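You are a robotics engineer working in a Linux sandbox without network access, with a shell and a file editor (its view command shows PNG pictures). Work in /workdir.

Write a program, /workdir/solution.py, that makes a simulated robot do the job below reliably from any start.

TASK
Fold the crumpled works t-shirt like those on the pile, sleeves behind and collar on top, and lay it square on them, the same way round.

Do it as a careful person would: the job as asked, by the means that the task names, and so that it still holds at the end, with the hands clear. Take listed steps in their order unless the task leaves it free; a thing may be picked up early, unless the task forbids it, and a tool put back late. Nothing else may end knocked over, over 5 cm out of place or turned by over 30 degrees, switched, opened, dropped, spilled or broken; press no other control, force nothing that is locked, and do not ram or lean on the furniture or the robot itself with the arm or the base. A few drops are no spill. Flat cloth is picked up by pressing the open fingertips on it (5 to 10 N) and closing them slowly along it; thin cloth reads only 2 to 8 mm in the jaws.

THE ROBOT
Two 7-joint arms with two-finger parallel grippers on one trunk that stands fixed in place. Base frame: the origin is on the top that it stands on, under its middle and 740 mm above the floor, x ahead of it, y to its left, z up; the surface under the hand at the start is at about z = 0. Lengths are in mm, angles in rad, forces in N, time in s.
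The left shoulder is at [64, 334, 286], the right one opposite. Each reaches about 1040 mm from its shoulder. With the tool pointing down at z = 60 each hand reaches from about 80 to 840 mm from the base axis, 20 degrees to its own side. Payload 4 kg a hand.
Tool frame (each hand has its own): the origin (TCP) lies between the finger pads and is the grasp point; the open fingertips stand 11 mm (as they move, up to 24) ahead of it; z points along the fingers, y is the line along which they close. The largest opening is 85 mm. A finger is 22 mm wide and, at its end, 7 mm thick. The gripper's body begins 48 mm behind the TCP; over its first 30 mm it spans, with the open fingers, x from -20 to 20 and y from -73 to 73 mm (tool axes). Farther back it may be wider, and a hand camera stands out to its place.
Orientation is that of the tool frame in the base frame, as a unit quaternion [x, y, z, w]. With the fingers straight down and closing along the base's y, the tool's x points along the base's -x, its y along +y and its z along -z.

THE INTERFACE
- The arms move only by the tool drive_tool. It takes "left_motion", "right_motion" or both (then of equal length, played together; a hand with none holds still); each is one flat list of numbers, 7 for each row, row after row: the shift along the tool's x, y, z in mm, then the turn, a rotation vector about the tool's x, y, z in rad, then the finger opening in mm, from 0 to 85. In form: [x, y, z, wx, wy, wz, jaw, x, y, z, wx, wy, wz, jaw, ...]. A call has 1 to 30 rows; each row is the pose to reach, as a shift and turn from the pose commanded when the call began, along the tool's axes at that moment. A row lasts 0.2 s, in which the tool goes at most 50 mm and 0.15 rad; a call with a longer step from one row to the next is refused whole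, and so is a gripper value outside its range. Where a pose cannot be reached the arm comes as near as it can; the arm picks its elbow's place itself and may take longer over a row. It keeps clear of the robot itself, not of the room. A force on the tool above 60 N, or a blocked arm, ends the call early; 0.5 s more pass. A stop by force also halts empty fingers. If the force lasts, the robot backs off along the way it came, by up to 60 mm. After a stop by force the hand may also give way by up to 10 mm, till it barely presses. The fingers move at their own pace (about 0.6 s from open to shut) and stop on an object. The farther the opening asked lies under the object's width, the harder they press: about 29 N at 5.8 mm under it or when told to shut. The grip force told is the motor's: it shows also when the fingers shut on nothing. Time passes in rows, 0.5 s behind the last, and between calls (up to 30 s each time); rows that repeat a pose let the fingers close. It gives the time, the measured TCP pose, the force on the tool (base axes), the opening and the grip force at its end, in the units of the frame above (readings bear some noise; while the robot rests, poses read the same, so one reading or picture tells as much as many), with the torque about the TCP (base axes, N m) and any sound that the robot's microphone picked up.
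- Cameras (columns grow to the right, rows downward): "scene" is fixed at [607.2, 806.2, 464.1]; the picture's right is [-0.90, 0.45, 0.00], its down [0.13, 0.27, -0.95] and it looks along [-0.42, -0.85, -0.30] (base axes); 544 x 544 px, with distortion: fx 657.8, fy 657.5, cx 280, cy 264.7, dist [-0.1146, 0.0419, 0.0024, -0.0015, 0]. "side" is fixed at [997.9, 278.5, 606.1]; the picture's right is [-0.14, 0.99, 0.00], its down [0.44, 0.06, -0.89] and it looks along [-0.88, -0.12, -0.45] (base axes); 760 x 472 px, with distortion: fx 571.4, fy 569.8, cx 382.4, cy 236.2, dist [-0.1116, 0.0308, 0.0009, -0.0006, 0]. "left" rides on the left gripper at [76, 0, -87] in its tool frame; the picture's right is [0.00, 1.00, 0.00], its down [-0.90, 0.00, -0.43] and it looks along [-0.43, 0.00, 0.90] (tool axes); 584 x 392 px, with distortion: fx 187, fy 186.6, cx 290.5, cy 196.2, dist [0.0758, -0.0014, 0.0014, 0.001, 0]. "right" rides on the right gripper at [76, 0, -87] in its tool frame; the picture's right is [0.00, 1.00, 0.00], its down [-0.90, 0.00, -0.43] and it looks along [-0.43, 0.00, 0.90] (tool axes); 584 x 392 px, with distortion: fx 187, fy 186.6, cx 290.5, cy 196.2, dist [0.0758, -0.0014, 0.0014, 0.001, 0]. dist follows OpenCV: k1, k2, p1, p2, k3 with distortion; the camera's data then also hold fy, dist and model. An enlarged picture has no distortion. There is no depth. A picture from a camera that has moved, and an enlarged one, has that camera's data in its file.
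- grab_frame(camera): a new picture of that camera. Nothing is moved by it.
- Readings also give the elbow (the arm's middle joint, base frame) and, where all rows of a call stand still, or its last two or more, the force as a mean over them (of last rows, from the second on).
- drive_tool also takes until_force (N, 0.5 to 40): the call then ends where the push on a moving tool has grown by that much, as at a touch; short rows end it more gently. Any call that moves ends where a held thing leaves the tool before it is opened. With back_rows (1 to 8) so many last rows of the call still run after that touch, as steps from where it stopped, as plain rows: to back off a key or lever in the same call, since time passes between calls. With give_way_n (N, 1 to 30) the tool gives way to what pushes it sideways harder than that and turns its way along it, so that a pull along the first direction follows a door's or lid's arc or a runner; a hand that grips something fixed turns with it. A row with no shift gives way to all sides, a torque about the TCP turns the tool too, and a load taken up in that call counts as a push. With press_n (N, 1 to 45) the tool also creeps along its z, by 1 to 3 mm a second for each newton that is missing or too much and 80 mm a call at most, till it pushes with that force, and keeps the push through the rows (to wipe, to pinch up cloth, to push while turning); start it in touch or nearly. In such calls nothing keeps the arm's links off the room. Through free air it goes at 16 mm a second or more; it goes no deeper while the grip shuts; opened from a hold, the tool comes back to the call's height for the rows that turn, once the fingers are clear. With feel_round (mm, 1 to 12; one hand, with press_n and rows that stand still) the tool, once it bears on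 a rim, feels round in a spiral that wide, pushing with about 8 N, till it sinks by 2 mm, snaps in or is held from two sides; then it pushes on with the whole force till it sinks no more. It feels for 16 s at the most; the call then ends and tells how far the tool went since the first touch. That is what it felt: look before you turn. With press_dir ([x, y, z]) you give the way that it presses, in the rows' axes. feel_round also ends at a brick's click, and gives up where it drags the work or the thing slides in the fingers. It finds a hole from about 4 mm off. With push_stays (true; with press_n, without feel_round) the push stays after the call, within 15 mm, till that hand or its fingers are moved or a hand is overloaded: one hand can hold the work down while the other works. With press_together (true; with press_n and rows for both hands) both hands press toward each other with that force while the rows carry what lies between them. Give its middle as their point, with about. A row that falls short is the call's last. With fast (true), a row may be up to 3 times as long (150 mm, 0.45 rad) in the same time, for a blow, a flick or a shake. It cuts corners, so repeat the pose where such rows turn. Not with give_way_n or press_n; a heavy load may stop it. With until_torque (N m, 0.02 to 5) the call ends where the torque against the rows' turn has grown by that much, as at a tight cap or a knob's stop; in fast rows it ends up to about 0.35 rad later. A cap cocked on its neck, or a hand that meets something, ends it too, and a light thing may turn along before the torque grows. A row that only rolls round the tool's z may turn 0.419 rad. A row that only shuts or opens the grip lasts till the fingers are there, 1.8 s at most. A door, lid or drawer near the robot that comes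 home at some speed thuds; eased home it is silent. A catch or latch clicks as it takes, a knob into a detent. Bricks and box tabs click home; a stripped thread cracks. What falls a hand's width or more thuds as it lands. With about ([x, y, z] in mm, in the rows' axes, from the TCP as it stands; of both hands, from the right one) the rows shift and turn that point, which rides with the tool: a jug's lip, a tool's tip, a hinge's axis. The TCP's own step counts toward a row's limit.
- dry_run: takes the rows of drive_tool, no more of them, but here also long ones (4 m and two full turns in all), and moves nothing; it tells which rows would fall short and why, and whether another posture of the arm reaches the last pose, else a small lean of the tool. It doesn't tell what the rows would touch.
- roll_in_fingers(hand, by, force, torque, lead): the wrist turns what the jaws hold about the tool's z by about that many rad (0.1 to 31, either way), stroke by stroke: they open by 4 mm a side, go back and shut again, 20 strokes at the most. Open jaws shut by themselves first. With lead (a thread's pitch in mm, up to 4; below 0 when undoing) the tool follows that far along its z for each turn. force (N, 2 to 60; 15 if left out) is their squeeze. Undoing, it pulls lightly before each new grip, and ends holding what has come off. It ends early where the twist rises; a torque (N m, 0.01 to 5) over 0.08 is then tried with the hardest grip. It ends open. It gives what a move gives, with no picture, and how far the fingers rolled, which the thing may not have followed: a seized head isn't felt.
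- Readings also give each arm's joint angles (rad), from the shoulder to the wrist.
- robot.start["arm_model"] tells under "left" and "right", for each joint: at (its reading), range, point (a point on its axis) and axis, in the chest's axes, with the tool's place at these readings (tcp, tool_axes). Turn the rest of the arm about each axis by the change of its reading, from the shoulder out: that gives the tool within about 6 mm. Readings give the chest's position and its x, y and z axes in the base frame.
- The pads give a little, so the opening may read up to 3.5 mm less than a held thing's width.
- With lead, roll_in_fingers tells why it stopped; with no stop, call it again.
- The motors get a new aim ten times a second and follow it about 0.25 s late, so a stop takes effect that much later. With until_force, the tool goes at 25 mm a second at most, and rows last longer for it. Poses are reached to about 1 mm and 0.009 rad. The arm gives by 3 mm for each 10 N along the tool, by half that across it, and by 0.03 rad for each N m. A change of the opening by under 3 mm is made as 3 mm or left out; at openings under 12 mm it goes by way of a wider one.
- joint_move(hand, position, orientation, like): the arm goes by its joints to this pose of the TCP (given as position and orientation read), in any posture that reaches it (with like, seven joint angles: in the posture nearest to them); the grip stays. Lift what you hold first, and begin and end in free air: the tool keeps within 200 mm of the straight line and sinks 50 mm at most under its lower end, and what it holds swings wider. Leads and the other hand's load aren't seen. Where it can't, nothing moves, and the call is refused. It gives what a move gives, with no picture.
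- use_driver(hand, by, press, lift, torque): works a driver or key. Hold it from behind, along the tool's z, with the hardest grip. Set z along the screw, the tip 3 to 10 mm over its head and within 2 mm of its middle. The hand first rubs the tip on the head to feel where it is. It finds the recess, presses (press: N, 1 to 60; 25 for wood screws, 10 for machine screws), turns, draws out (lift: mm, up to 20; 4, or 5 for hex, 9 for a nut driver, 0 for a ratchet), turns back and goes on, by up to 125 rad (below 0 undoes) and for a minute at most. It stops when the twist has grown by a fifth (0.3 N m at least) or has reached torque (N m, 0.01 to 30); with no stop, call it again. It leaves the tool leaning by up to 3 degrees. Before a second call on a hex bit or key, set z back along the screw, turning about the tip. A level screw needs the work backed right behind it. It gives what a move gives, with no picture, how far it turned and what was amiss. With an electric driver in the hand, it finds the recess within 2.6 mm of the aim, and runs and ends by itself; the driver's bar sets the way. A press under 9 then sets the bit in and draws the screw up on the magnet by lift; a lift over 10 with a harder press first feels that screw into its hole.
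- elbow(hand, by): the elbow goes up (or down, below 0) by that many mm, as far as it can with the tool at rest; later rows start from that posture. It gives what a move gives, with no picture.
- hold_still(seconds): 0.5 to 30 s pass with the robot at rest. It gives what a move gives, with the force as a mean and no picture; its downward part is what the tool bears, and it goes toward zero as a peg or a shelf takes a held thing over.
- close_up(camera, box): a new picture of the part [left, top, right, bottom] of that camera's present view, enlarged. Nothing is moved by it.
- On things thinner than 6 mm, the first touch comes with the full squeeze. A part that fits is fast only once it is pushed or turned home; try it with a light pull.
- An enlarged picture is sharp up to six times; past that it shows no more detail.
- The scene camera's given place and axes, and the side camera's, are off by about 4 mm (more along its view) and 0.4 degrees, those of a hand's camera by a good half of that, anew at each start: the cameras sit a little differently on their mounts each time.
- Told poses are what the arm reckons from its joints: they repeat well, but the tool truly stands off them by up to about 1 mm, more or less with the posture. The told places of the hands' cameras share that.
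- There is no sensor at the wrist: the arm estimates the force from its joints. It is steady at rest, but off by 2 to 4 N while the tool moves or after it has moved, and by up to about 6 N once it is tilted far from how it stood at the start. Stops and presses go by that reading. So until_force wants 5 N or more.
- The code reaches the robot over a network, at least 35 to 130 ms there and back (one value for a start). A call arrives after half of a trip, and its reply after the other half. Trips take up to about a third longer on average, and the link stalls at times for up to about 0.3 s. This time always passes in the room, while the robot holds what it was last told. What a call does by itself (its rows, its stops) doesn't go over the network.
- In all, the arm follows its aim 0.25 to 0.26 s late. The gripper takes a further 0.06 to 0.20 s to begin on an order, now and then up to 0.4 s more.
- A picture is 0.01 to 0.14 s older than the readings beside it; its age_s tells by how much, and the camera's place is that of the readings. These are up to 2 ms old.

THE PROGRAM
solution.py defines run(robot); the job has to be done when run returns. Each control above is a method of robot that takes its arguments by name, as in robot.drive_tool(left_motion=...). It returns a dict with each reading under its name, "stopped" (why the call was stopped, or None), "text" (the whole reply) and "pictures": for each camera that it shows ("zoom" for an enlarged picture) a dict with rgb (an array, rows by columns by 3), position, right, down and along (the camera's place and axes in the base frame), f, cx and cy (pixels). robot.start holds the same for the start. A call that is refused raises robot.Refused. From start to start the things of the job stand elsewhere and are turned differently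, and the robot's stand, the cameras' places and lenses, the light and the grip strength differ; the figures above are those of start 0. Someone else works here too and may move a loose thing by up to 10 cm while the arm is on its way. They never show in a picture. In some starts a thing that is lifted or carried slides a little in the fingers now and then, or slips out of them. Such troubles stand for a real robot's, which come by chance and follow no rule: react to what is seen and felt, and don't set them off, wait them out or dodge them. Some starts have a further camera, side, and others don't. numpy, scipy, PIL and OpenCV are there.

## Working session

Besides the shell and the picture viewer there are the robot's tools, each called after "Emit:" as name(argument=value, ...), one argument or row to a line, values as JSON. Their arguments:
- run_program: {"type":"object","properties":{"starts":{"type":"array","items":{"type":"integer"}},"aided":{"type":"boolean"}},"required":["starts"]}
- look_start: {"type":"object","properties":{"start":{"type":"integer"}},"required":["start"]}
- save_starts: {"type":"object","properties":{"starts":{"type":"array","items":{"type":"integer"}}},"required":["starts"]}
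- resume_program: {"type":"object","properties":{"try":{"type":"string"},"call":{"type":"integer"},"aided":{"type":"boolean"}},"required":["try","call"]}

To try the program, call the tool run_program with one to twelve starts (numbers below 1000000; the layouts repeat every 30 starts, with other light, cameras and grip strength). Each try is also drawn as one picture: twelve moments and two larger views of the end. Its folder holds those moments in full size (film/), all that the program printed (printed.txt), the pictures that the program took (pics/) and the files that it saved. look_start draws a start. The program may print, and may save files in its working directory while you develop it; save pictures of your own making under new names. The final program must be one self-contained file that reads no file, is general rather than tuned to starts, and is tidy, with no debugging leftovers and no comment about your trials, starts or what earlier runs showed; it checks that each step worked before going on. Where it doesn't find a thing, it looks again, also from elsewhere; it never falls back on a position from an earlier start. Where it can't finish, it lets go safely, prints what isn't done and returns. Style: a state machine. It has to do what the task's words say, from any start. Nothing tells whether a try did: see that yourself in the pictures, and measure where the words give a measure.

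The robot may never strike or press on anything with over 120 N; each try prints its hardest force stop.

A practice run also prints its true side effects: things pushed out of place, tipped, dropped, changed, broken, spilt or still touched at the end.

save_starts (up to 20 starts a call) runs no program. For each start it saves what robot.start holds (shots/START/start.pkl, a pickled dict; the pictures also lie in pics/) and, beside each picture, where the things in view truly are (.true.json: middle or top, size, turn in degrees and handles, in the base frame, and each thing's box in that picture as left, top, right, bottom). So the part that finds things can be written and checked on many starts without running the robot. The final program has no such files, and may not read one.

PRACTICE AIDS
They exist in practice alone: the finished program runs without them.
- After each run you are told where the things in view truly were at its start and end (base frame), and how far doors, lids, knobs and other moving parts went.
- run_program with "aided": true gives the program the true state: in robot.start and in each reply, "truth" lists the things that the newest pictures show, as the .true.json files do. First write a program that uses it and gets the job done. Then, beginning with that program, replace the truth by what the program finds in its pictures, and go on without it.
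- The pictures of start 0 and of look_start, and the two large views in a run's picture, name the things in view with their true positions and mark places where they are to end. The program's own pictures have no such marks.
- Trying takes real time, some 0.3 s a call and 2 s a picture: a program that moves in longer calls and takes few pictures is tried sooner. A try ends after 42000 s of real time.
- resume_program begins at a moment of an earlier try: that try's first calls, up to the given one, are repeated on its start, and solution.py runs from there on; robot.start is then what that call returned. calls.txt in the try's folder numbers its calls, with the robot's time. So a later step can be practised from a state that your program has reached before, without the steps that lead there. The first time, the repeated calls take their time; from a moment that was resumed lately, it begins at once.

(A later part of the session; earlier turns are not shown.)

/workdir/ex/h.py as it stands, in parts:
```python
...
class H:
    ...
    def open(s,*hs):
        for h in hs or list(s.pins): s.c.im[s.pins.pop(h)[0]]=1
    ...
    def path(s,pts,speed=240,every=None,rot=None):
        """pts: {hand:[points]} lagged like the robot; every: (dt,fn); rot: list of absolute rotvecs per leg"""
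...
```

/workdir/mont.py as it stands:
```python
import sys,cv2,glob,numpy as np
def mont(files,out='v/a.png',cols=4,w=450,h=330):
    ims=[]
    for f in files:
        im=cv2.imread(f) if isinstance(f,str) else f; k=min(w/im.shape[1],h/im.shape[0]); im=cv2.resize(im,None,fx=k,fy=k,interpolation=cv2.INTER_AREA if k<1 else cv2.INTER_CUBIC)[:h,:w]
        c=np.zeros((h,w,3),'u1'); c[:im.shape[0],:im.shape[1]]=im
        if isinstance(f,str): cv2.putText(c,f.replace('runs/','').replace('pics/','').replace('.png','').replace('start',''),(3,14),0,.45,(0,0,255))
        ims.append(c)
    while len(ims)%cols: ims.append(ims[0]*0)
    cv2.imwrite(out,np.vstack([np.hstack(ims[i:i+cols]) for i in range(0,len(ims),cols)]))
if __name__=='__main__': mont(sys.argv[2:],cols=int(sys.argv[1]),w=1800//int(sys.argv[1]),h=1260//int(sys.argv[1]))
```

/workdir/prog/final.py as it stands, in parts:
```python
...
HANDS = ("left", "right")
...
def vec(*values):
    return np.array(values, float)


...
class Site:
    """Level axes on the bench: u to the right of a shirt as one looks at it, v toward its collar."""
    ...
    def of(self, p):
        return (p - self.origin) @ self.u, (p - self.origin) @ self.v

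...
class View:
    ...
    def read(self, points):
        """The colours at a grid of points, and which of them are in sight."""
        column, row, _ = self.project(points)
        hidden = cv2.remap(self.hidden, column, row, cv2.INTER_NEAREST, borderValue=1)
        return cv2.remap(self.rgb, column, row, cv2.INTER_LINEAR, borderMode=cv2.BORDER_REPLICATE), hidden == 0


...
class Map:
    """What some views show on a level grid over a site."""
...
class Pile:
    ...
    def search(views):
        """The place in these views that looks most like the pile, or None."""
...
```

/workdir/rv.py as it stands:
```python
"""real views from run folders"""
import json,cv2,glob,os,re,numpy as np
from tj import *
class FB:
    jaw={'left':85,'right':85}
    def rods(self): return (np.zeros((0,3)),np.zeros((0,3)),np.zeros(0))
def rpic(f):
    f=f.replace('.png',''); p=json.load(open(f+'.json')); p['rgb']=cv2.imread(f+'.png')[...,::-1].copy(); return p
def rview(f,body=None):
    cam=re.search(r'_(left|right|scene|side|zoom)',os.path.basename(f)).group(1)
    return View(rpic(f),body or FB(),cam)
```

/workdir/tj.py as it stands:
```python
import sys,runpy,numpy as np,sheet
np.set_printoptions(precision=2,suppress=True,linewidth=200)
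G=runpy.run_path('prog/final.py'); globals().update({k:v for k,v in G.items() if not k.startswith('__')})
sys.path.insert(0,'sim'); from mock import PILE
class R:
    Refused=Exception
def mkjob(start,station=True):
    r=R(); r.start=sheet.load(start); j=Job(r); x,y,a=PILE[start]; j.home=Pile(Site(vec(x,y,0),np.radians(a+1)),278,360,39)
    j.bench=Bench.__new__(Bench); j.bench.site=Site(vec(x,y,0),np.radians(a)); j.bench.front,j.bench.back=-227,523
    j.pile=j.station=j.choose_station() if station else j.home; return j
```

Emit:
run_program(
  starts=[7,8,9,11,12,13,15,18,0,1,23,2],
  aided=true,
)

```text
start 7: the program ran to its end; ended at 185 s after 97 calls; force stops 0; side effects: none; picture: runs/011_start7/film.png
truly, at the start (base frame, mm): works t-shirt middle [191.0, 38.0, 45.0], its own corners (two of the hem, then the upper outer ends) [[180.0, 42.0, 55.0], [185.0, -48.0, 1.0], [172.0, 19.0, 1.0], [315.0, 14.0, 1.0]], the middle of its top edge [228.0, 26.0, 4.0], 13% lying open; folded works t-shirt middle [530.0, 356.0, 29.0], turned 46.0 degrees; folded works t-shirt middle [522.0, 373.0, 9.0], turned 44.0 degrees
truly, at the end (base frame, mm): works t-shirt middle [531.0, 329.0, 52.0], its own corners (two of the hem, then the upper outer ends) [[438.0, 416.0, 45.0], [462.0, 447.0, 40.0], [468.0, 299.0, 40.0], [516.0, 428.0, 49.0]], the middle of its top edge [398.0, 467.0, 41.0], 27% lying open; folded works t-shirt middle [529.0, 355.0, 29.0], turned 47.0 degrees

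start 8: the program ran to its end; ended at 199 s after 116 calls; force stops 0; side effects: wear tee is still touched; picture: runs/011_start8/film.png
truly, at the start (base frame, mm): works t-shirt middle [197.0, 36.0, 45.0], its own corners (two of the hem, then the upper outer ends) [[187.0, 43.0, 55.0], [170.0, -46.0, 2.0], [174.0, 22.0, 1.0], [311.0, -17.0, 1.0]], the middle of its top edge [230.0, 16.0, 4.0], 13% lying open; folded works t-shirt middle [530.0, 356.0, 29.0], turned 46.0 degrees; folded works t-shirt middle [522.0, 373.0, 9.0], turned 44.0 degrees
truly, at the end (base frame, mm): works t-shirt middle [297.0, -122.0, 7.0], its own corners (two of the hem, then the upper outer ends) [[436.0, -57.0, 11.0], [223.0, 236.0, 2.0], [533.0, 29.0, -48.0], [233.0, -397.0, 133.0]], the middle of its top edge [337.0, -269.0, -139.0], 33% lying open; folded works t-shirt middle [530.0, 356.0, 29.0], turned 46.0 degrees; folded works t-shirt middle [522.0, 373.0, 9.0], turned 44.0 degrees

start 9: the program ran to its end; ended at 187 s after 97 calls; force stops 0; side effects: none; picture: runs/011_start9/film.png
truly, at the start (base frame, mm): works t-shirt middle [193.0, -37.0, 45.0], its own corners (two of the hem, then the upper outer ends) [[183.0, -31.0, 55.0], [164.0, -119.0, 1.0], [170.0, -51.0, 1.0], [306.0, -94.0, 1.0]], the middle of its top edge [225.0, -59.0, 4.0], 13% lying open; folded works t-shirt middle [565.0, 320.0, 29.0], turned 46.0 degrees; folded works t-shirt middle [557.0, 337.0, 9.0], turned 44.0 degrees
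truly, at the end (base frame, mm): works t-shirt middle [575.0, 290.0, 53.0], its own corners (two of the hem, then the upper outer ends) [[472.0, 367.0, 52.0], [516.0, 440.0, 41.0], [547.0, 250.0, 40.0], [507.0, 374.0, 57.0]], the middle of its top edge [458.0, 430.0, 41.0], 27% lying open; folded works t-shirt middle [565.0, 320.0, 29.0], turned 46.0 degrees

start 11: the program ran to its end; ended at 120 s after 103 calls; force stops 0; side effects: wear tee on the floor; picture: runs/011_start11/film.png
truly, at the start (base frame, mm): works t-shirt middle [194.0, 76.0, 45.0], its own corners (two of the hem, then the upper outer ends) [[183.0, 80.0, 55.0], [184.0, -10.0, 1.0], [174.0, 58.0, 1.0], [317.0, 46.0, 1.0]], the middle of its top edge [230.0, 62.0, 4.0], 13% lying open; folded works t-shirt middle [530.0, 356.0, 29.0], turned 46.0 degrees; folded works t-shirt middle [522.0, 373.0, 9.0], turned 44.0 degrees
truly, at the end (base frame, mm): folded works t-shirt middle [530.0, 356.0, 29.0], turned 46.0 degrees; folded works t-shirt middle [522.0, 373.0, 9.0], turned 44.0 degrees

start 12: the program ran to its end; ended at 186 s after 97 calls; force stops 0; side effects: none; picture: runs/011_start12/film.png
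truly, at the start (base frame, mm): works t-shirt middle [180.0, 16.0, 45.0], its own corners (two of the hem, then the upper outer ends) [[168.0, 17.0, 55.0], [198.0, -69.0, 1.0], [167.0, -8.0, 1.0], [306.0, 27.0, 1.0]], the middle of its top edge [219.0, 14.0, 4.0], 13% lying open; folded works t-shirt middle [530.0, 356.0, 29.0], turned 46.0 degrees; folded works t-shirt middle [522.0, 373.0, 9.0], turned 44.0 degrees
truly, at the end (base frame, mm): works t-shirt middle [536.0, 339.0, 52.0], its own corners (two of the hem, then the upper outer ends) [[424.0, 413.0, 41.0], [451.0, 449.0, 41.0], [492.0, 324.0, 44.0], [526.0, 425.0, 55.0]], the middle of its top edge [409.0, 469.0, 42.0], 27% lying open; folded works t-shirt middle [530.0, 356.0, 29.0], turned 46.0 degrees

start 13: the program ran to its end; ended at 211 s after 118 calls; force stops 0; side effects: wear tee is still touched; picture: runs/011_start13/film.png
truly, at the start (base frame, mm): works t-shirt middle [197.0, 28.0, 45.0], its own corners (two of the hem, then the upper outer ends) [[187.0, 35.0, 54.0], [167.0, -53.0, 1.0], [174.0, 15.0, 1.0], [309.0, -30.0, 1.0]], the middle of its top edge [229.0, 6.0, 4.0], 13% lying open; folded works t-shirt middle [530.0, 356.0, 29.0], turned 46.0 degrees; folded works t-shirt middle [522.0, 373.0, 9.0], turned 44.0 degrees
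truly, at the end (base frame, mm): works t-shirt middle [392.0, -64.0, 419.0], its own corners (two of the hem, then the upper outer ends) [[398.0, 356.0, 564.0], [400.0, 43.0, 333.0], [402.0, -467.0, 575.0], [405.0, 72.0, 108.0]], the middle of its top edge [396.0, -278.0, 243.0], 12% lying open

start 15: the program ran to its end; ended at 209 s after 123 calls; force stops 0; side effects: wear tee is still touched; picture: runs/011_start15/film.png
truly, at the start (base frame, mm): works t-shirt middle [182.0, 20.0, 45.0], its own corners (two of the hem, then the upper outer ends) [[170.0, 18.0, 55.0], [218.0, -59.0, 1.0], [175.0, -6.0, 1.0], [302.0, 59.0, 1.0]], the middle of its top edge [220.0, 27.0, 4.0], 13% lying open; folded works t-shirt middle [530.0, 356.0, 29.0], turned 46.0 degrees; folded works t-shirt middle [522.0, 373.0, 9.0], turned 44.0 degrees
truly, at the end (base frame, mm): works t-shirt middle [374.0, 7.0, 449.0], its own corners (two of the hem, then the upper outer ends) [[349.0, 37.0, 244.0], [350.0, 368.0, 450.0], [411.0, 183.0, 206.0], [368.0, -367.0, 556.0]], the middle of its top edge [372.0, -164.0, 310.0], 15% lying open

start 18: the program ran to its end; ended at 201 s after 118 calls; force stops 0; side effects: wear tee is still touched; picture: runs/011_start18/film.png
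truly, at the start (base frame, mm): works t-shirt middle [201.0, -30.0, 45.0], its own corners (two of the hem, then the upper outer ends) [[190.0, -27.0, 55.0], [197.0, -117.0, 2.0], [183.0, -50.0, 1.0], [326.0, -52.0, 1.0]], the middle of its top edge [238.0, -42.0, 4.0], 13% lying open; folded works t-shirt middle [530.0, 356.0, 29.0], turned 46.0 degrees; folded works t-shirt middle [522.0, 373.0, 9.0], turned 44.0 degrees
truly, at the end (base frame, mm): works t-shirt middle [404.0, -525.0, -228.0], its own corners (two of the hem, then the upper outer ends) [[322.0, -525.0, -360.0], [387.0, -515.0, -596.0], [382.0, -579.0, -503.0], [405.0, -535.0, 142.0]], the middle of its top edge [470.0, -576.0, -174.0], 8% lying open; folded works t-shirt middle [530.0, 356.0, 29.0], turned 46.0 degrees; folded works t-shirt middle [522.0, 373.0, 9.0], turned 44.0 degrees

start 0: the program ran to its end; ended at 220 s after 113 calls; force stops 0; side effects: none; picture: runs/011_start0/film.png
truly, at the start (base frame, mm): works t-shirt middle [305.0, 158.0, 45.0], its own corners (two of the hem, then the upper outer ends) [[293.0, 157.0, 55.0], [337.0, 78.0, 2.0], [296.0, 133.0, 1.0], [427.0, 190.0, 1.0]], the middle of its top edge [343.0, 163.0, 4.0], 13% lying open; folded works t-shirt middle [600.0, 426.0, 29.0], turned 46.0 degrees; folded works t-shirt middle [592.0, 444.0, 9.0], turned 44.0 degrees
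truly, at the end (base frame, mm): works t-shirt middle [627.0, 403.0, 54.0], its own corners (two of the hem, then the upper outer ends) [[558.0, 467.0, 52.0], [567.0, 477.0, 41.0], [570.0, 397.0, 40.0], [612.0, 514.0, 47.0]], the middle of its top edge [487.0, 545.0, 41.0], 28% lying open; folded works t-shirt middle [611.0, 426.0, 29.0], turned 45.0 degrees

start 1: the program ran to its end; ended at 219 s after 129 calls; force stops 0; side effects: wear pile was pushed out of place; wear tee is still touched; picture: runs/011_start1/film.png
truly, at the start (base frame, mm): works t-shirt middle [355.0, 189.0, 45.0], its own corners (two of the hem, then the upper outer ends) [[344.0, 194.0, 55.0], [337.0, 104.0, 2.0], [334.0, 172.0, 1.0], [474.0, 147.0, 1.0]], the middle of its top edge [390.0, 171.0, 4.0], 13% lying open; folded works t-shirt middle [671.0, 497.0, 29.0], turned 46.0 degrees; folded works t-shirt middle [663.0, 514.0, 9.0], turned 44.0 degrees
truly, at the end (base frame, mm): works t-shirt middle [215.0, 363.0, 434.0], its own corners (two of the hem, then the upper outer ends) [[261.0, 449.0, 305.0], [223.0, 797.0, 571.0], [214.0, 500.0, 127.0], [206.0, 13.0, 560.0]], the middle of its top edge [212.0, 155.0, 266.0], 17% lying open

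start 23: the program ran to its end; ended at 230 s after 127 calls; force stops 0; side effects: none; picture: runs/011_start23/film.png
truly, at the start (base frame, mm): works t-shirt middle [207.0, -58.0, 45.0], its own corners (two of the hem, then the upper outer ends) [[196.0, -55.0, 55.0], [209.0, -144.0, 2.0], [190.0, -78.0, 1.0], [333.0, -70.0, 1.0]], the middle of its top edge [245.0, -66.0, 4.0], 13% lying open; folded works t-shirt middle [459.0, 285.0, 29.0], turned 46.0 degrees
truly, at the end (base frame, mm): works t-shirt middle [464.0, 250.0, 53.0], its own corners (two of the hem, then the upper outer ends) [[363.0, 239.0, 59.0], [421.0, 286.0, 54.0], [382.0, 270.0, 43.0], [437.0, 341.0, 47.0]], the middle of its top edge [320.0, 396.0, 41.0], 29% lying open

start 2: the program ran to its end; ended at 213 s after 124 calls; force stops 0; side effects: wear tee is still touched; picture: runs/011_start2/film.png
truly, at the start (base frame, mm): works t-shirt middle [253.0, 107.0, 45.0], its own corners (two of the hem, then the upper outer ends) [[241.0, 108.0, 55.0], [271.0, 22.0, 2.0], [240.0, 84.0, 1.0], [379.0, 118.0, 1.0]], the middle of its top edge [292.0, 105.0, 4.0], 13% lying open; folded works t-shirt middle [565.0, 391.0, 29.0], turned 46.0 degrees; folded works t-shirt middle [557.0, 408.0, 9.0], turned 44.0 degrees
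truly, at the end (base frame, mm): works t-shirt middle [271.0, 333.0, 457.0], its own corners (two of the hem, then the upper outer ends) [[268.0, 439.0, 271.0], [376.0, 699.0, 554.0], [315.0, 451.0, 189.0], [134.0, -25.0, 539.0]], the middle of its top edge [245.0, 118.0, 336.0], 18% lying open
```

```bash
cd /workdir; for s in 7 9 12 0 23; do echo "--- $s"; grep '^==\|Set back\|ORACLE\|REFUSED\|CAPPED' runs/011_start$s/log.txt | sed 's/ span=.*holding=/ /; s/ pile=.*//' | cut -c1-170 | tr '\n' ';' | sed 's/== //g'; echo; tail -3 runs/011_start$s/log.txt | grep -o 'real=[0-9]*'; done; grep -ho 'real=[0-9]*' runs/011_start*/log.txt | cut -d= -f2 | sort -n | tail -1
```

```text
--- 7
survey t=0.0 [];pick_up t=45.6 [];take_lowest t=60.8 ['right'];examine t=81.4 ['right', 'left'];  ORACLE near [[425.  94. 407. 697.] [495. 737. 634.  22.]] drop [300.  76. 367.  15.] vision take_sleeve truth take_sleeve span=672 drop=400.0 at=150;take_sleeve t=89.2 ['right', 'left'];examine t=107.0 ['right', 'left'];  ORACLE near [[778. 514.  13. 679.] [482. 720. 678.  22.]] drop [475. 492.  -0.  16.] vision spread truth spread span=655 drop=500.0 at=-50;spread t=115.3 ['right', 'left'];fold_across t=125.3 [];fold_sides t=148.4 [];inspect t=178.1 [];return_pile t=182.9 [];finish t=182.9 [];
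real=9445
--- 9
survey t=0.0 [];pick_up t=47.5 [];take_lowest t=61.9 ['right'];examine t=82.3 ['right', 'left'];  ORACLE near [[426.  72. 410. 708.] [501. 726. 636.  22.]] drop [300.  68. 367.  17.] vision take_sleeve truth take_sleeve span=685 drop=370.0 at=90;take_sleeve t=90.5 ['right', 'left'];examine t=106.7 ['right', 'left'];  ORACLE near [[763. 520.  18. 683.] [490. 729. 687.  23.]] drop [480. 499.  -1.  17.] vision spread truth spread span=661 drop=500.0 at=125;spread t=113.7 ['right', 'left'];fold_across t=123.3 [];fold_sides t=149.8 [];inspect t=180.8 [];return_pile t=185.3 [];finish t=185.3 [];
real=9178
--- 12
survey t=0.0 [];pick_up t=45.3 [];take_lowest t=59.9 ['right'];examine t=79.3 ['right', 'left'];  ORACLE near [[394.  37. 520. 744.] [510. 760. 643.  20.]] drop [254.  27. 442.  14.] vision take_sleeve truth take_sleeve span=721 drop=460.0 at=85;take_sleeve t=87.7 ['right', 'left'];examine t=106.2 ['right', 'left'];  ORACLE near [[756. 527.  12. 677.] [481. 729. 676.  20.]] drop [470. 505.  -2.  13.] vision spread truth spread span=653 drop=510.0 at=45;spread t=114.5 ['right', 'left'];fold_across t=124.5 [];fold_sides t=150.4 [];inspect t=179.1 [];return_pile t=183.9 [];finish t=183.9 [];
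real=9145
--- 0
survey t=0.0 [];pick_up t=47.0 [];take_lowest t=62.1 ['right'];examine t=97.7 ['right', 'left'];  ORACLE near [[313.  15. 527. 701.] [517. 692. 633.  17.]] drop [211.  12. 459.   4.] vision take_sleeve truth take_sleeve span=674 drop=490.0 at=85;take_sleeve t=105.7 ['right', 'left'];examine t=125.0 ['right', 'left'];  ORACLE near [[722. 506.  17. 664.] [485. 724. 645.  17.]] drop [469. 489.   6.   5.] vision spread truth spread span=637 drop=500.0 at=-19;spread t=133.4 ['right', 'left'];fold_across t=145.2 [];fold_sides t=165.6 [];inspect t=199.2 [];return_pile t=205.2 [];Set back: the pile does not show where it was;finish t=218.9 [];
real=11069
--- 23
survey t=0.0 [];pick_up t=45.8 [];take_lowest t=60.4 ['right'];take_lowest t=99.9 ['left'];examine t=121.1 ['left', 'right'];  ORACLE near [[778. 505.  21. 691.] [ 26. 428. 774. 456.]] drop [  4. 271.   7. 409.] vision drop_one_hold truth take_sleeve span=745 drop=410.0 at=2;take_sleeve t=129.4 ['left', 'right'];examine t=145.8 ['left', 'right'];  ORACLE near [[749. 468.  20. 724.] [520. 754. 725.  16.]] drop [500. 455.  11.  -6.] vision spread truth spread span=700 drop=480.0 at=-125;spread t=153.7 ['left', 'right'];fold_across t=163.5 [];fold_sides t=184.5 [];inspect t=211.0 [];return_pile t=215.2 [];Set back: the pile does not show where it was;finish t=229.5 [];
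real=10696
11069
```

View /workdir/runs/011_start7/film.png

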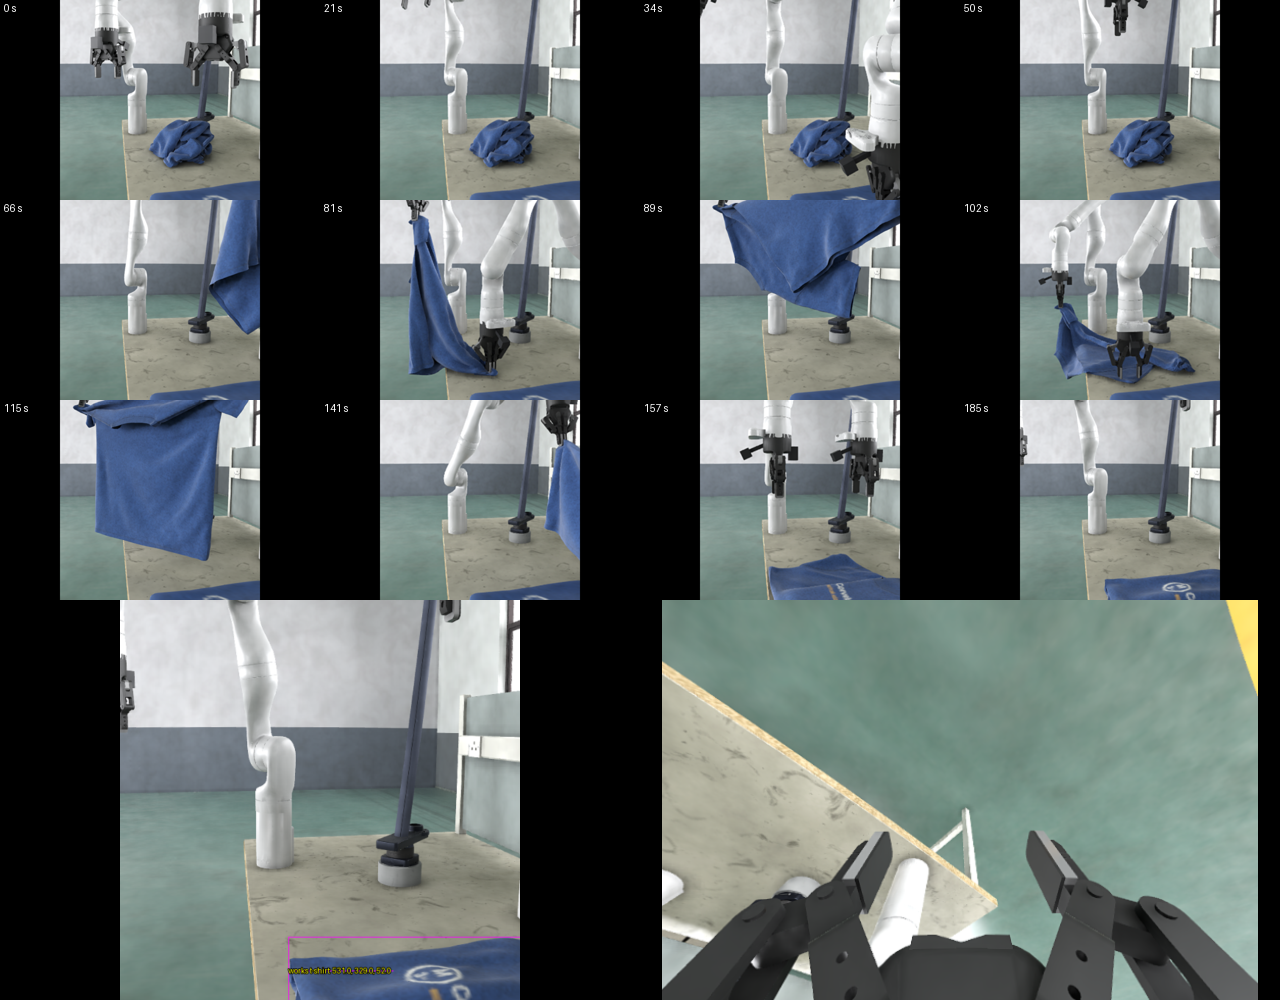

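```bash
cd /workdir; cat > an.py <<'EOF'
"""analysis helpers for real runs"""
from rv import *
from mont import mont
import ast
def parse(run,s):
    """list of events: (state, kind, data)"""
    d=f'runs/{run}_start{s}'; L=open(d+'/log.txt').read().split('\n'); st=None; out=[]; t=0; n={}
    files=[f for f in sorted(glob.glob(d+'/pics/*.png')) if not os.path.basename(f).startswith('000')]; k=0
    for l in L:
        if l.startswith('== '): st=l.split()[1]; n[st]=n.get(st,0)+1
        m=re.search(r' t=([0-9.]+)',l)
        if m: t=float(m.group(1))
        m=re.match(r'\s+#(\d+) pic (\w+)(.*)',l)
        if m:
            f=files[k]; k+=1; tr=None
            nums=re.findall(r'-?\d+\.?\d*',m.group(3))
            if len(nums)>=17: v=np.array(nums,float); tr=dict(C=v[:12].reshape(4,3),neck=v[12:15],top=v[16],pile=v[17:20] if len(v)>=21 else None,yaw=v[20] if len(v)>=21 else None)
            out.append(dict(state=st,n=n[st],cam=m.group(2),f=f,t=t,tr=tr,call=int(m.group(1))))
    return out
def pilesite(ev,upto):
    p=[e['tr'] for e in ev[:upto+1] if e['tr'] and e['tr']['pile'] is not None][-1]
    return Site(p['pile'],np.radians(p['yaw']))
def ortho(e,site,ur,vr,h,pitch=1.0,label='',more=(),grid=True,gain=1.5):
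    ch=Map([rview(x['f']) for x in (e,*more)],site,ur,vr,pitch,h)
    im=np.clip(ch.rgb*gain,0,255).astype('u1')[::-1,:,::-1].copy(); P=lambda u,v:(int(round((u-ur[0])/pitch)),int(round((vr[1]-v)/pitch)))
    if grid:
        for u in range(-1000,1001,100):
            for v in range(-1000,1001,100): cv2.drawMarker(im,P(u,v),(0,0,255),0,5)
        for a in (-143,143):
            for b in (-186,186): cv2.drawMarker(im,P(a,b),(0,255,255),0,15)
    if e['tr']:
        for nm,p in zip(['H0','H1','S2','S3','N'],[*e['tr']['C'],e['tr']['neck']]): cv2.circle(im,P(*site.of(p)),3,(0,255,0),-1); cv2.putText(im,nm,P(*site.of(p)),0,.45,(0,255,0))
    cv2.putText(im,label,(5,18),0,.6,(0,0,255),2); return im
EOF
python3 - <<'EOF'
import sys; sys.path.insert(0,'/workdir')
from an import *
ims=[]
for s in (7,9,12,0,23):
    ev=parse('011',s); i=[k for k,e in enumerate(ev) if e['state']=='inspect'][0]
    site=pilesite(ev,i); ims.append(ortho(ev[i],site,(-250,250),(-280,280),55.,1.0,str(s)))
mont(ims,cols=3,w=501,h=561)
EOF
grep -h TRUTH runs/011_start7/log.txt | tail -1 | cut -c1-900
```

```text
  TRUTH {'s': {'name': 'works t-shirt', 'centre': [531.0, 329.0, 52.0], 'corners': [[312.0, 344.0, 44.0], [566.0, 127.0, 72.0], [725.0, 324.0, 79.0], [499.0, 534.0, 43.0]], 'top_z': 98.0, 'own_corners': [[438.0, 416.0, 45.0], [462.0, 447.0, 40.0], [468.0, 299.0, 40.0], [516.0, 428.0, 49.0]], 'lies_open': 0.27, 'neck': [398.0, 467.0, 41.0]}, 'p': {'name': 'folded works t-shirt', 'centre': [529.0, 355.0, 29.0], 'size': [286.0, 372.0, 20.0], 'yaw': 47.0, 'tilt': 0, 'foot_top_z': [20.0, 39.0]}}
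```

View /workdir/v/a.png

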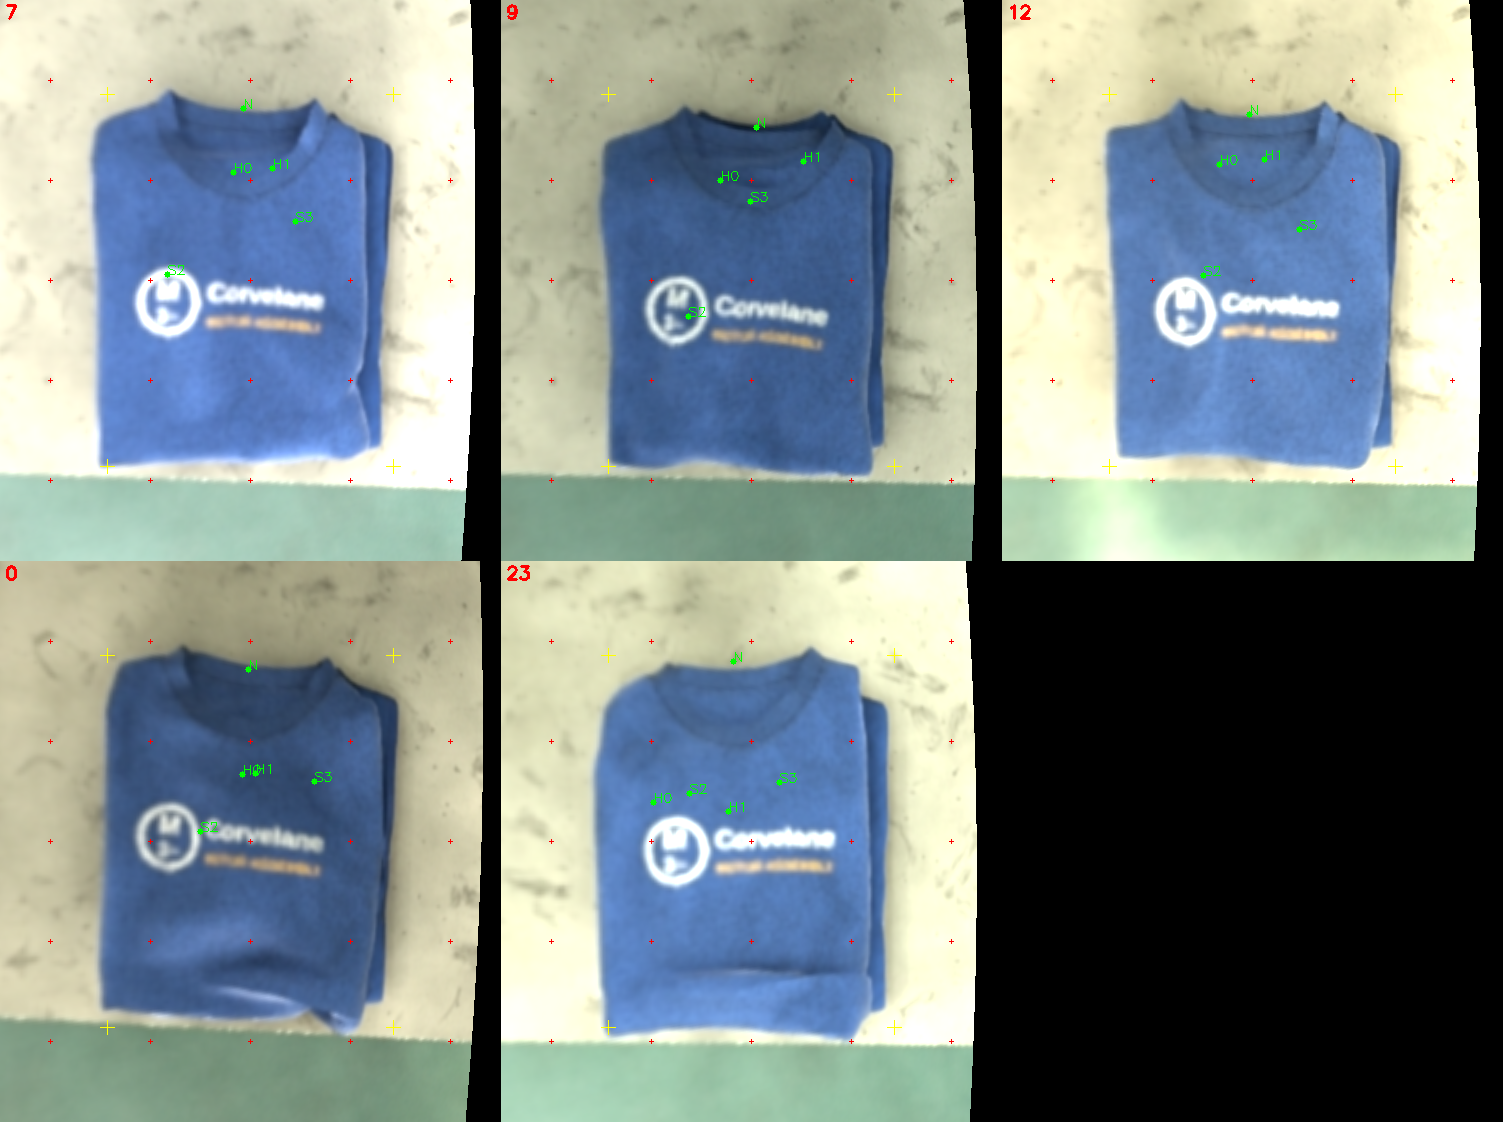

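```bash
cd /workdir; python3 - <<'EOF'
import sys; sys.path.insert(0,'/workdir')
from an import *
for s in (7,9,12,0,23):
    T=[ast.literal_eval(l.split('TRUTH')[1].strip()) for l in open(f'runs/011_start{s}/log.txt') if 'TRUTH' in l]
    for t in T:
        site=Site(vec(*t['p']['centre']),np.radians(t['p']['yaw'])); f=lambda P:[tuple(int(round(x)) for x in (*site.of(vec(*p)),p[2])) for p in P]
        print(s,'box',f(t['s']['corners']),'top',t['s']['top_z'],'own',f(t['s']['own_corners']),'N',f([t['s']['neck']]),t['s']['lies_open'])
EOF
for s in 8 11 13 15 18 1 2; do echo "--- $s"; grep '^==\|Set back\|ORACLE\|REFUSED\|CAPPED' runs/011_start$s/log.txt | sed 's/ span=.*holding=/ /; s/ pile=.*//; s/ vision / V:/; s/ truth / T:/; s/  */ /g' | cut -c1-150 | tr '\n' ';' | sed "s/== //g; s/'//g; s/right/R/g; s/left/L/g; s/\. / /g"; echo; done
```

```text
7 box [(-348, 263, 2), (-269, -175, 4), (187, -164, 17), (329, 279, 11)] top 56.0 own [(-278, -152, 2), (147, -162, 3), (314, 261, 13), (-279, 243, 24)] N [(-40, 166, 50)] 0.68
7 box [(-388, 58, 23), (-357, -203, 14), (124, -209, 34), (178, 19, 24)] top 68.0 own [(-354, 72, 2), (73, 83, 41), (161, -28, 1), (-363, 53, 18)] N [(-99, 143, 41)] 0.49
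7 box [(-156, 151, 44), (-142, -183, 72), (111, -164, 79), (110, 144, 43)] top 98.0 own [(-17, 108, 45), (22, 112, 40), (-83, 6, 40), (45, 59, 49)] N [(-7, 172, 41)] 0.27
9 box [(-267, -154, 2), (159, -185, 8), (364, 271, 5), (-317, 327, 8)] top 56.0 own [(-267, -154, 2), (142, -174, 10), (347, 252, 17), (-322, 266, 2)] N [(-2, 192, 31)] 0.67
9 box [(-363, 58, 16), (-362, -208, 2), (122, -204, 32), (186, 9, 12)] top 64.0 own [(-345, -37, 1), (59, 97, 58), (148, -14, 19), (-320, 22, 1)] N [(-94, 130, 41)] 0.49
9 box [(-154, 141, 40), (-140, -182, 59), (116, -187, 77), (116, 137, 50)] top 87.0 own [(-31, 100, 52), (52, 119, 41), (-63, -36, 40), (-1, 79, 57)] N [(5, 153, 41)] 0.27
12 box [(-323, 276, 11), (-235, -186, 9), (189, -170, 8), (334, 278, 7)] top 57.0 own [(-235, -149, 2), (182, -162, 1), (320, 260, 9), (-292, 252, 32)] N [(-31, 157, 46)] 0.65
12 box [(-389, 26, 21), (-343, -216, 12), (132, -198, 35), (178, 13, 13)] top 67.0 own [(-341, 51, 4), (85, 71, 41), (149, -27, 15), (-367, 24, 1)] N [(-100, 125, 41)] 0.48
12 box [(-154, 143, 49), (-137, -175, 64), (102, -180, 72), (115, 144, 51)] top 81.0 own [(-33, 116, 41), (12, 121, 41), (-49, 5, 44), (47, 51, 55)] N [(-3, 166, 42)] 0.27
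0 box [(-230, -141, 4), (170, -195, 9), (345, 270, 12), (-333, 292, 3)] top 64.0 own [(-227, -125, 2), (159, -192, 8), (325, 248, 8), (-285, 267, 30)] N [(-35, 187, 40)] 0.67
0 box [(-386, 63, 2), (-348, -191, 12), (126, -201, 38), (164, 53, 23)] top 57.0 own [(-300, 25, 5), (104, 87, 41), (148, -5, 26), (-378, 21, 1)] N [(-95, 154, 41)] 0.49
0 box [(-134, 174, 38), (-145, -174, 63), (102, -187, 72), (77, 180, 41)] top 110.0 own [(-8, 67, 52), (5, 68, 41), (-50, 10, 40), (64, 60, 47)] N [(-2, 172, 41)] 0.28
23 box [(-371, 260, 2), (-215, -204, 2), (220, -173, 2), (334, 277, 7)] top 73.0 own [(-215, -204, 2), (220, -173, 2), (324, 253, 7), (-354, 266, 10)] N [(-18, 158, 48)] 0.67
23 box [(-400, 49, 9), (-352, -215, 23), (127, -203, 36), (160, 78, 18)] top 60.0 own [(-303, -18, 2), (85, 8, 41), (141, 49, 36), (-347, 19, 6)] N [(-140, 156, 35)] 0.53
23 box [(-140, 160, 37), (-135, -192, 64), (115, -168, 55), (106, 181, 44)] top 113.0 own [(-98, 39, 58), (-23, 30, 54), (-62, 48, 43), (28, 59, 47)] N [(-18, 180, 41)] 0.29
--- 8
survey t=0.0 [];pick_up t=45.7 [];take_lowest t=60.9 [R];examine t=84.9 [R, L]; ORACLE near [[436 98 382 696.] [496 708 637 22.]] drop [310 93 347 6.] V:take_sleeve T:take_sleeve span=671 drop=370.0 at=170;take_sleeve t=93.3 [R, L];Set back: no cloth shows where the shirt should lie;recover t=104.6 [R];take_lowest t=106.6 [R];examine t=130.0 [R, L]; ORACLE near [[251 14 428 749.] [501 735 640 21.]] drop [ 51 9 368 8.] V:drop_one_hold T:take_sleeve span=723 drop=380.0 at=50;take_sleeve t=138.0 [R, L];Set back: the tip of the cloth lies out of reach;recover t=149.1 [R];take_lowest t=151.0 [R];examine t=174.7 [R, L]; ORACLE near [[432 16 502 779.] [508 770 650 22.]] drop [266 -3 420 10.] V:drop_one_hold T:take_sleeve span=752 drop=430.0 at=55;take_sleeve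 t=184.2 [R, L];Set back: the tip of the cloth lies out of reach;recover t=196.3 [R];take_lowest t=198.8 [R];CAPPED;
--- 11
survey t=0.0 [];pick_up t=43.3 [];take_lowest t=57.9 [R];take_lowest t=84.1 [L];Set back: the cloth slipped out of the fingers;recover t=88.4 [];pick_up t=90.3 [];Set back: no cloth shows where the shirt should lie;recover t=94.5 [];pick_up t=97.4 [];Set back: no cloth shows where the shirt should lie;recover t=98.7 [];pick_up t=100.9 [];Set back: no cloth shows where the shirt should lie;recover t=102.1 [];pick_up t=104.3 [];Set back: no cloth shows where the shirt should lie;recover t=105.6 [];pick_up t=107.8 [];Set back: no cloth shows where the shirt should lie;recover t=109.0 [];pick_up t=111.2 [];Set back: no cloth shows where the shirt should lie;recover t=112.5 [];pick_up t=114.7 [];Set back: no cloth shows where the shirt should lie;recover t=116.0 [];pick_up t=118.2 [];Set back: no cloth shows where the shirt should lie;give_up t=119.4 [];return_pile t=119.4 [];finish t=119.4 [];
--- 13
survey t=0.0 [];pick_up t=44.8 [];take_lowest t=59.8 [R];examine t=83.7 [R, L]; ORACLE near [[403 10 518 773.] [509 773 640 19.]] drop [239 -9 425 14.] V:take_sleeve T:take_sleeve span=754 drop=380.0 at=-90;take_sleeve t=93.2 [R, L];examine t=109.9 [L, R]; ORACLE near [[354 11 550 730.] [705 612 145 540.]] drop [354 -9 127 531.] V:drop_one_hold T:drop_one_hold span=592 drop=540.0 at=-175;drop_one_hold t=117.3 [L, R];take_lowest t=120.8 [R];examine t=152.4 [R, L]; ORACLE near [[ 10 389 769 514.] [798 595 154 546.]] drop [ 1 281 141 350.] V:drop_one_hold T:drop_one_hold span=776 drop=320.0 at=-75;drop_one_hold t=161.8 [R, L];take_lowest t=165.9 [L];examine t=202.8 [L, R]; ORACLE near [[ 12 388 817 539.] [808 548 22 698.]] drop [ 6 237 -5 462.] V:take_sleeve T:take_sleeve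 span=787 drop=430.0 at=-90;take_sleeve t=211.3 [L, R];CAPPED;
--- 15
survey t=0.0 [];pick_up t=44.7 [];take_lowest t=59.6 [R];examine t=80.6 [R, L]; ORACLE near [[349 73 544 742.] [514 769 633 20.]] drop [219 62 456 11.] V:drop_one_hold T:take_sleeve span=715 drop=450.0 at=25;take_sleeve t=89.5 [R, L];Set back: the tip of the cloth lies out of reach;recover t=100.7 [R];take_lowest t=103.4 [R];examine t=127.1 [R, L]; ORACLE near [[429 27 511 784.] [518 795 650 18.]] drop [268 -14 425 9.] V:drop_one_hold T:take_sleeve span=757 drop=430.0 at=33;take_sleeve t=135.0 [R, L];Set back: the tip of the cloth lies out of reach;recover t=146.2 [R];take_lowest t=149.1 [R];examine t=173.7 [R, L]; ORACLE near [[442 18 505 791.] [517 792 651 18.]] drop [275 -6 418 10.] V:drop_one_hold T:take_sleeve span=764 drop=440.0 at=48;take_sleeve t=181.6 [R, L];examine t=199.1 [R, L]; ORACLE near [[453 120 399 718.] [508 735 653 17.]] drop [323 117 361 11.] V:take_sleeve T:drop_one_hold span=692 drop=380.0 at=155;take_sleeve t=208.5 [R, L];CAPPED;
--- 18
survey t=0.0 [];pick_up t=47.0 [];take_lowest t=61.0 [R];examine t=80.6 [R, L]; ORACLE near [[425 12 521 790.] [516 792 635 18.]] drop [251 -4 418 7.] V:take_sleeve T:take_sleeve span=769 drop=480.0 at=195;take_sleeve t=89.3 [R, L];Set back: no cloth shows where the shirt should lie;recover t=102.0 [R];take_lowest t=104.8 [R];examine t=130.5 [R, L]; ORACLE near [[439 3 503 785.] [523 785 651 17.]] drop [271 2 415 11.] V:take_sleeve T:take_sleeve span=768 drop=490.0 at=205;take_sleeve t=138.3 [R, L];Set back: no cloth shows where the shirt should lie;recover t=149.3 [R];take_lowest t=151.5 [R];examine t=178.6 [R, L]; ORACLE near [[437 10 476 763.] [520 763 654 17.]] drop [285 9 405 9.] V:take_sleeve T:take_sleeve span=743 drop=490.0 at=205;take_sleeve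 t=186.8 [R, L];Set back: no cloth shows where the shirt should lie;recover t=198.8 [R];take_lowest t=200.6 [R];CAPPED;
--- 1
survey t=0.0 [];pick_up t=43.6 [];take_lowest t=58.1 [R];Set back: no cloth shows where the shirt should lie;recover t=85.1 [R];take_lowest t=87.3 [R];examine t=113.9 [R, L]; ORACLE near [[285 44 551 696.] [513 718 634 15.]] drop [187 32 479 11.] V:take_sleeve T:take_sleeve span=673 drop=480.0 at=75;take_sleeve t=123.5 [R, L];Set back: the tip of the cloth lies out of reach;recover t=136.0 [R];take_lowest t=138.1 [R];examine t=158.0 [R, L]; ORACLE near [[267 28 526 737.] [496 756 654 14.]] drop [ 97 11 456 12.] V:spread T:take_sleeve span=716 drop=440.0 at=120;take_sleeve t=168.5 [R, L];Set back: the tip of the cloth lies out of reach;recover t=181.6 [R];take_lowest t=184.5 [R];examine t=208.1 [R, L]; ORACLE near [[426 18 523 771.] [506 778 653 13.]] drop [259 -5 439 6.] V:take_sleeve T:take_sleeve span=750 drop=450.0 at=95;take_sleeve t=218.4 [R, L];CAPPED;
--- 2
survey t=0.0 [];pick_up t=46.4 [];take_lowest t=60.9 [R];take_lowest t=86.4 [L];examine t=108.3 [L, R]; ORACLE near [[436 17 514 763.] [592 768 419 146.]] drop [337 17 264 149.] V:take_sleeve T:drop_one_hold span=753 drop=360.0 at=115;take_sleeve t=115.5 [L, R];Set back: the tip of the cloth lies out of reach;recover t=127.5 [R];take_lowest t=129.5 [R];take_lowest t=152.7 [L];examine t=174.7 [L, R]; ORACLE near [[436 21 509 827.] [548 820 609 54.]] drop [282 7 389 40.] V:take_sleeve T:take_sleeve span=786 drop=390.0 at=95;take_sleeve t=183.4 [L, R];examine t=202.9 [R, L]; ORACLE near [[402 21 448 755.] [549 737 614 54.]] drop [293 10 373 25.] V:take_sleeve T:take_sleeve span=713 drop=370.0 at=110;take_sleeve t=213.2 [R, L];CAPPED;
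```

```bash
cd /workdir; python3 - <<'EOF'
import sys; sys.path.insert(0,'/workdir')
from an import *
fs=[]
for s in (8,15,18,13,1,12):
    ev=parse('011',s)
    ex=[e for e in ev if e['state']=='examine' and e['n']==1]; ts=[e for e in ev if e['state']=='take_sleeve' and e['n']==1]
    print(s,[ (e['cam'],e['t']) for e in ex+ts])
    sc=[e for e in ex if e['cam']=='scene'][-1]; sd=[e for e in ex if e['cam']=='side']
    hand=[e for e in ts if e['cam'] in HANDS]; fx=[e for e in ts if e['cam'] not in HANDS]
    fs+= [sc['f'], (sd[-1] if sd else sc)['f'], fx[0]['f'], hand[0]['f']]
mont(fs,cols=4,w=450,h=300)
EOF
```

```text
8 [('scene', 84.9), ('side', 89.8), ('scene', 93.3), ('side', 93.3), ('side', 98.2), ('left', 104.6)]
15 [('scene', 80.6), ('side', 85.1), ('scene', 89.5), ('side', 89.5), ('side', 93.8), ('left', 100.7)]
18 [('scene', 80.6), ('side', 84.9), ('scene', 89.3), ('side', 89.3), ('side', 94.4), ('left', 102.0)]
13 [('scene', 83.7), ('side', 88.0), ('scene', 93.2), ('side', 93.2), ('side', 97.8), ('right', 103.5)]
1 [('scene', 113.9), ('side', 119.3), ('scene', 123.5), ('side', 123.5), ('side', 129.2), ('left', 136.0)]
12 [('scene', 79.3), ('side', 83.3), ('scene', 87.7), ('side', 87.7), ('side', 92.2), ('left', 99.0)]
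```

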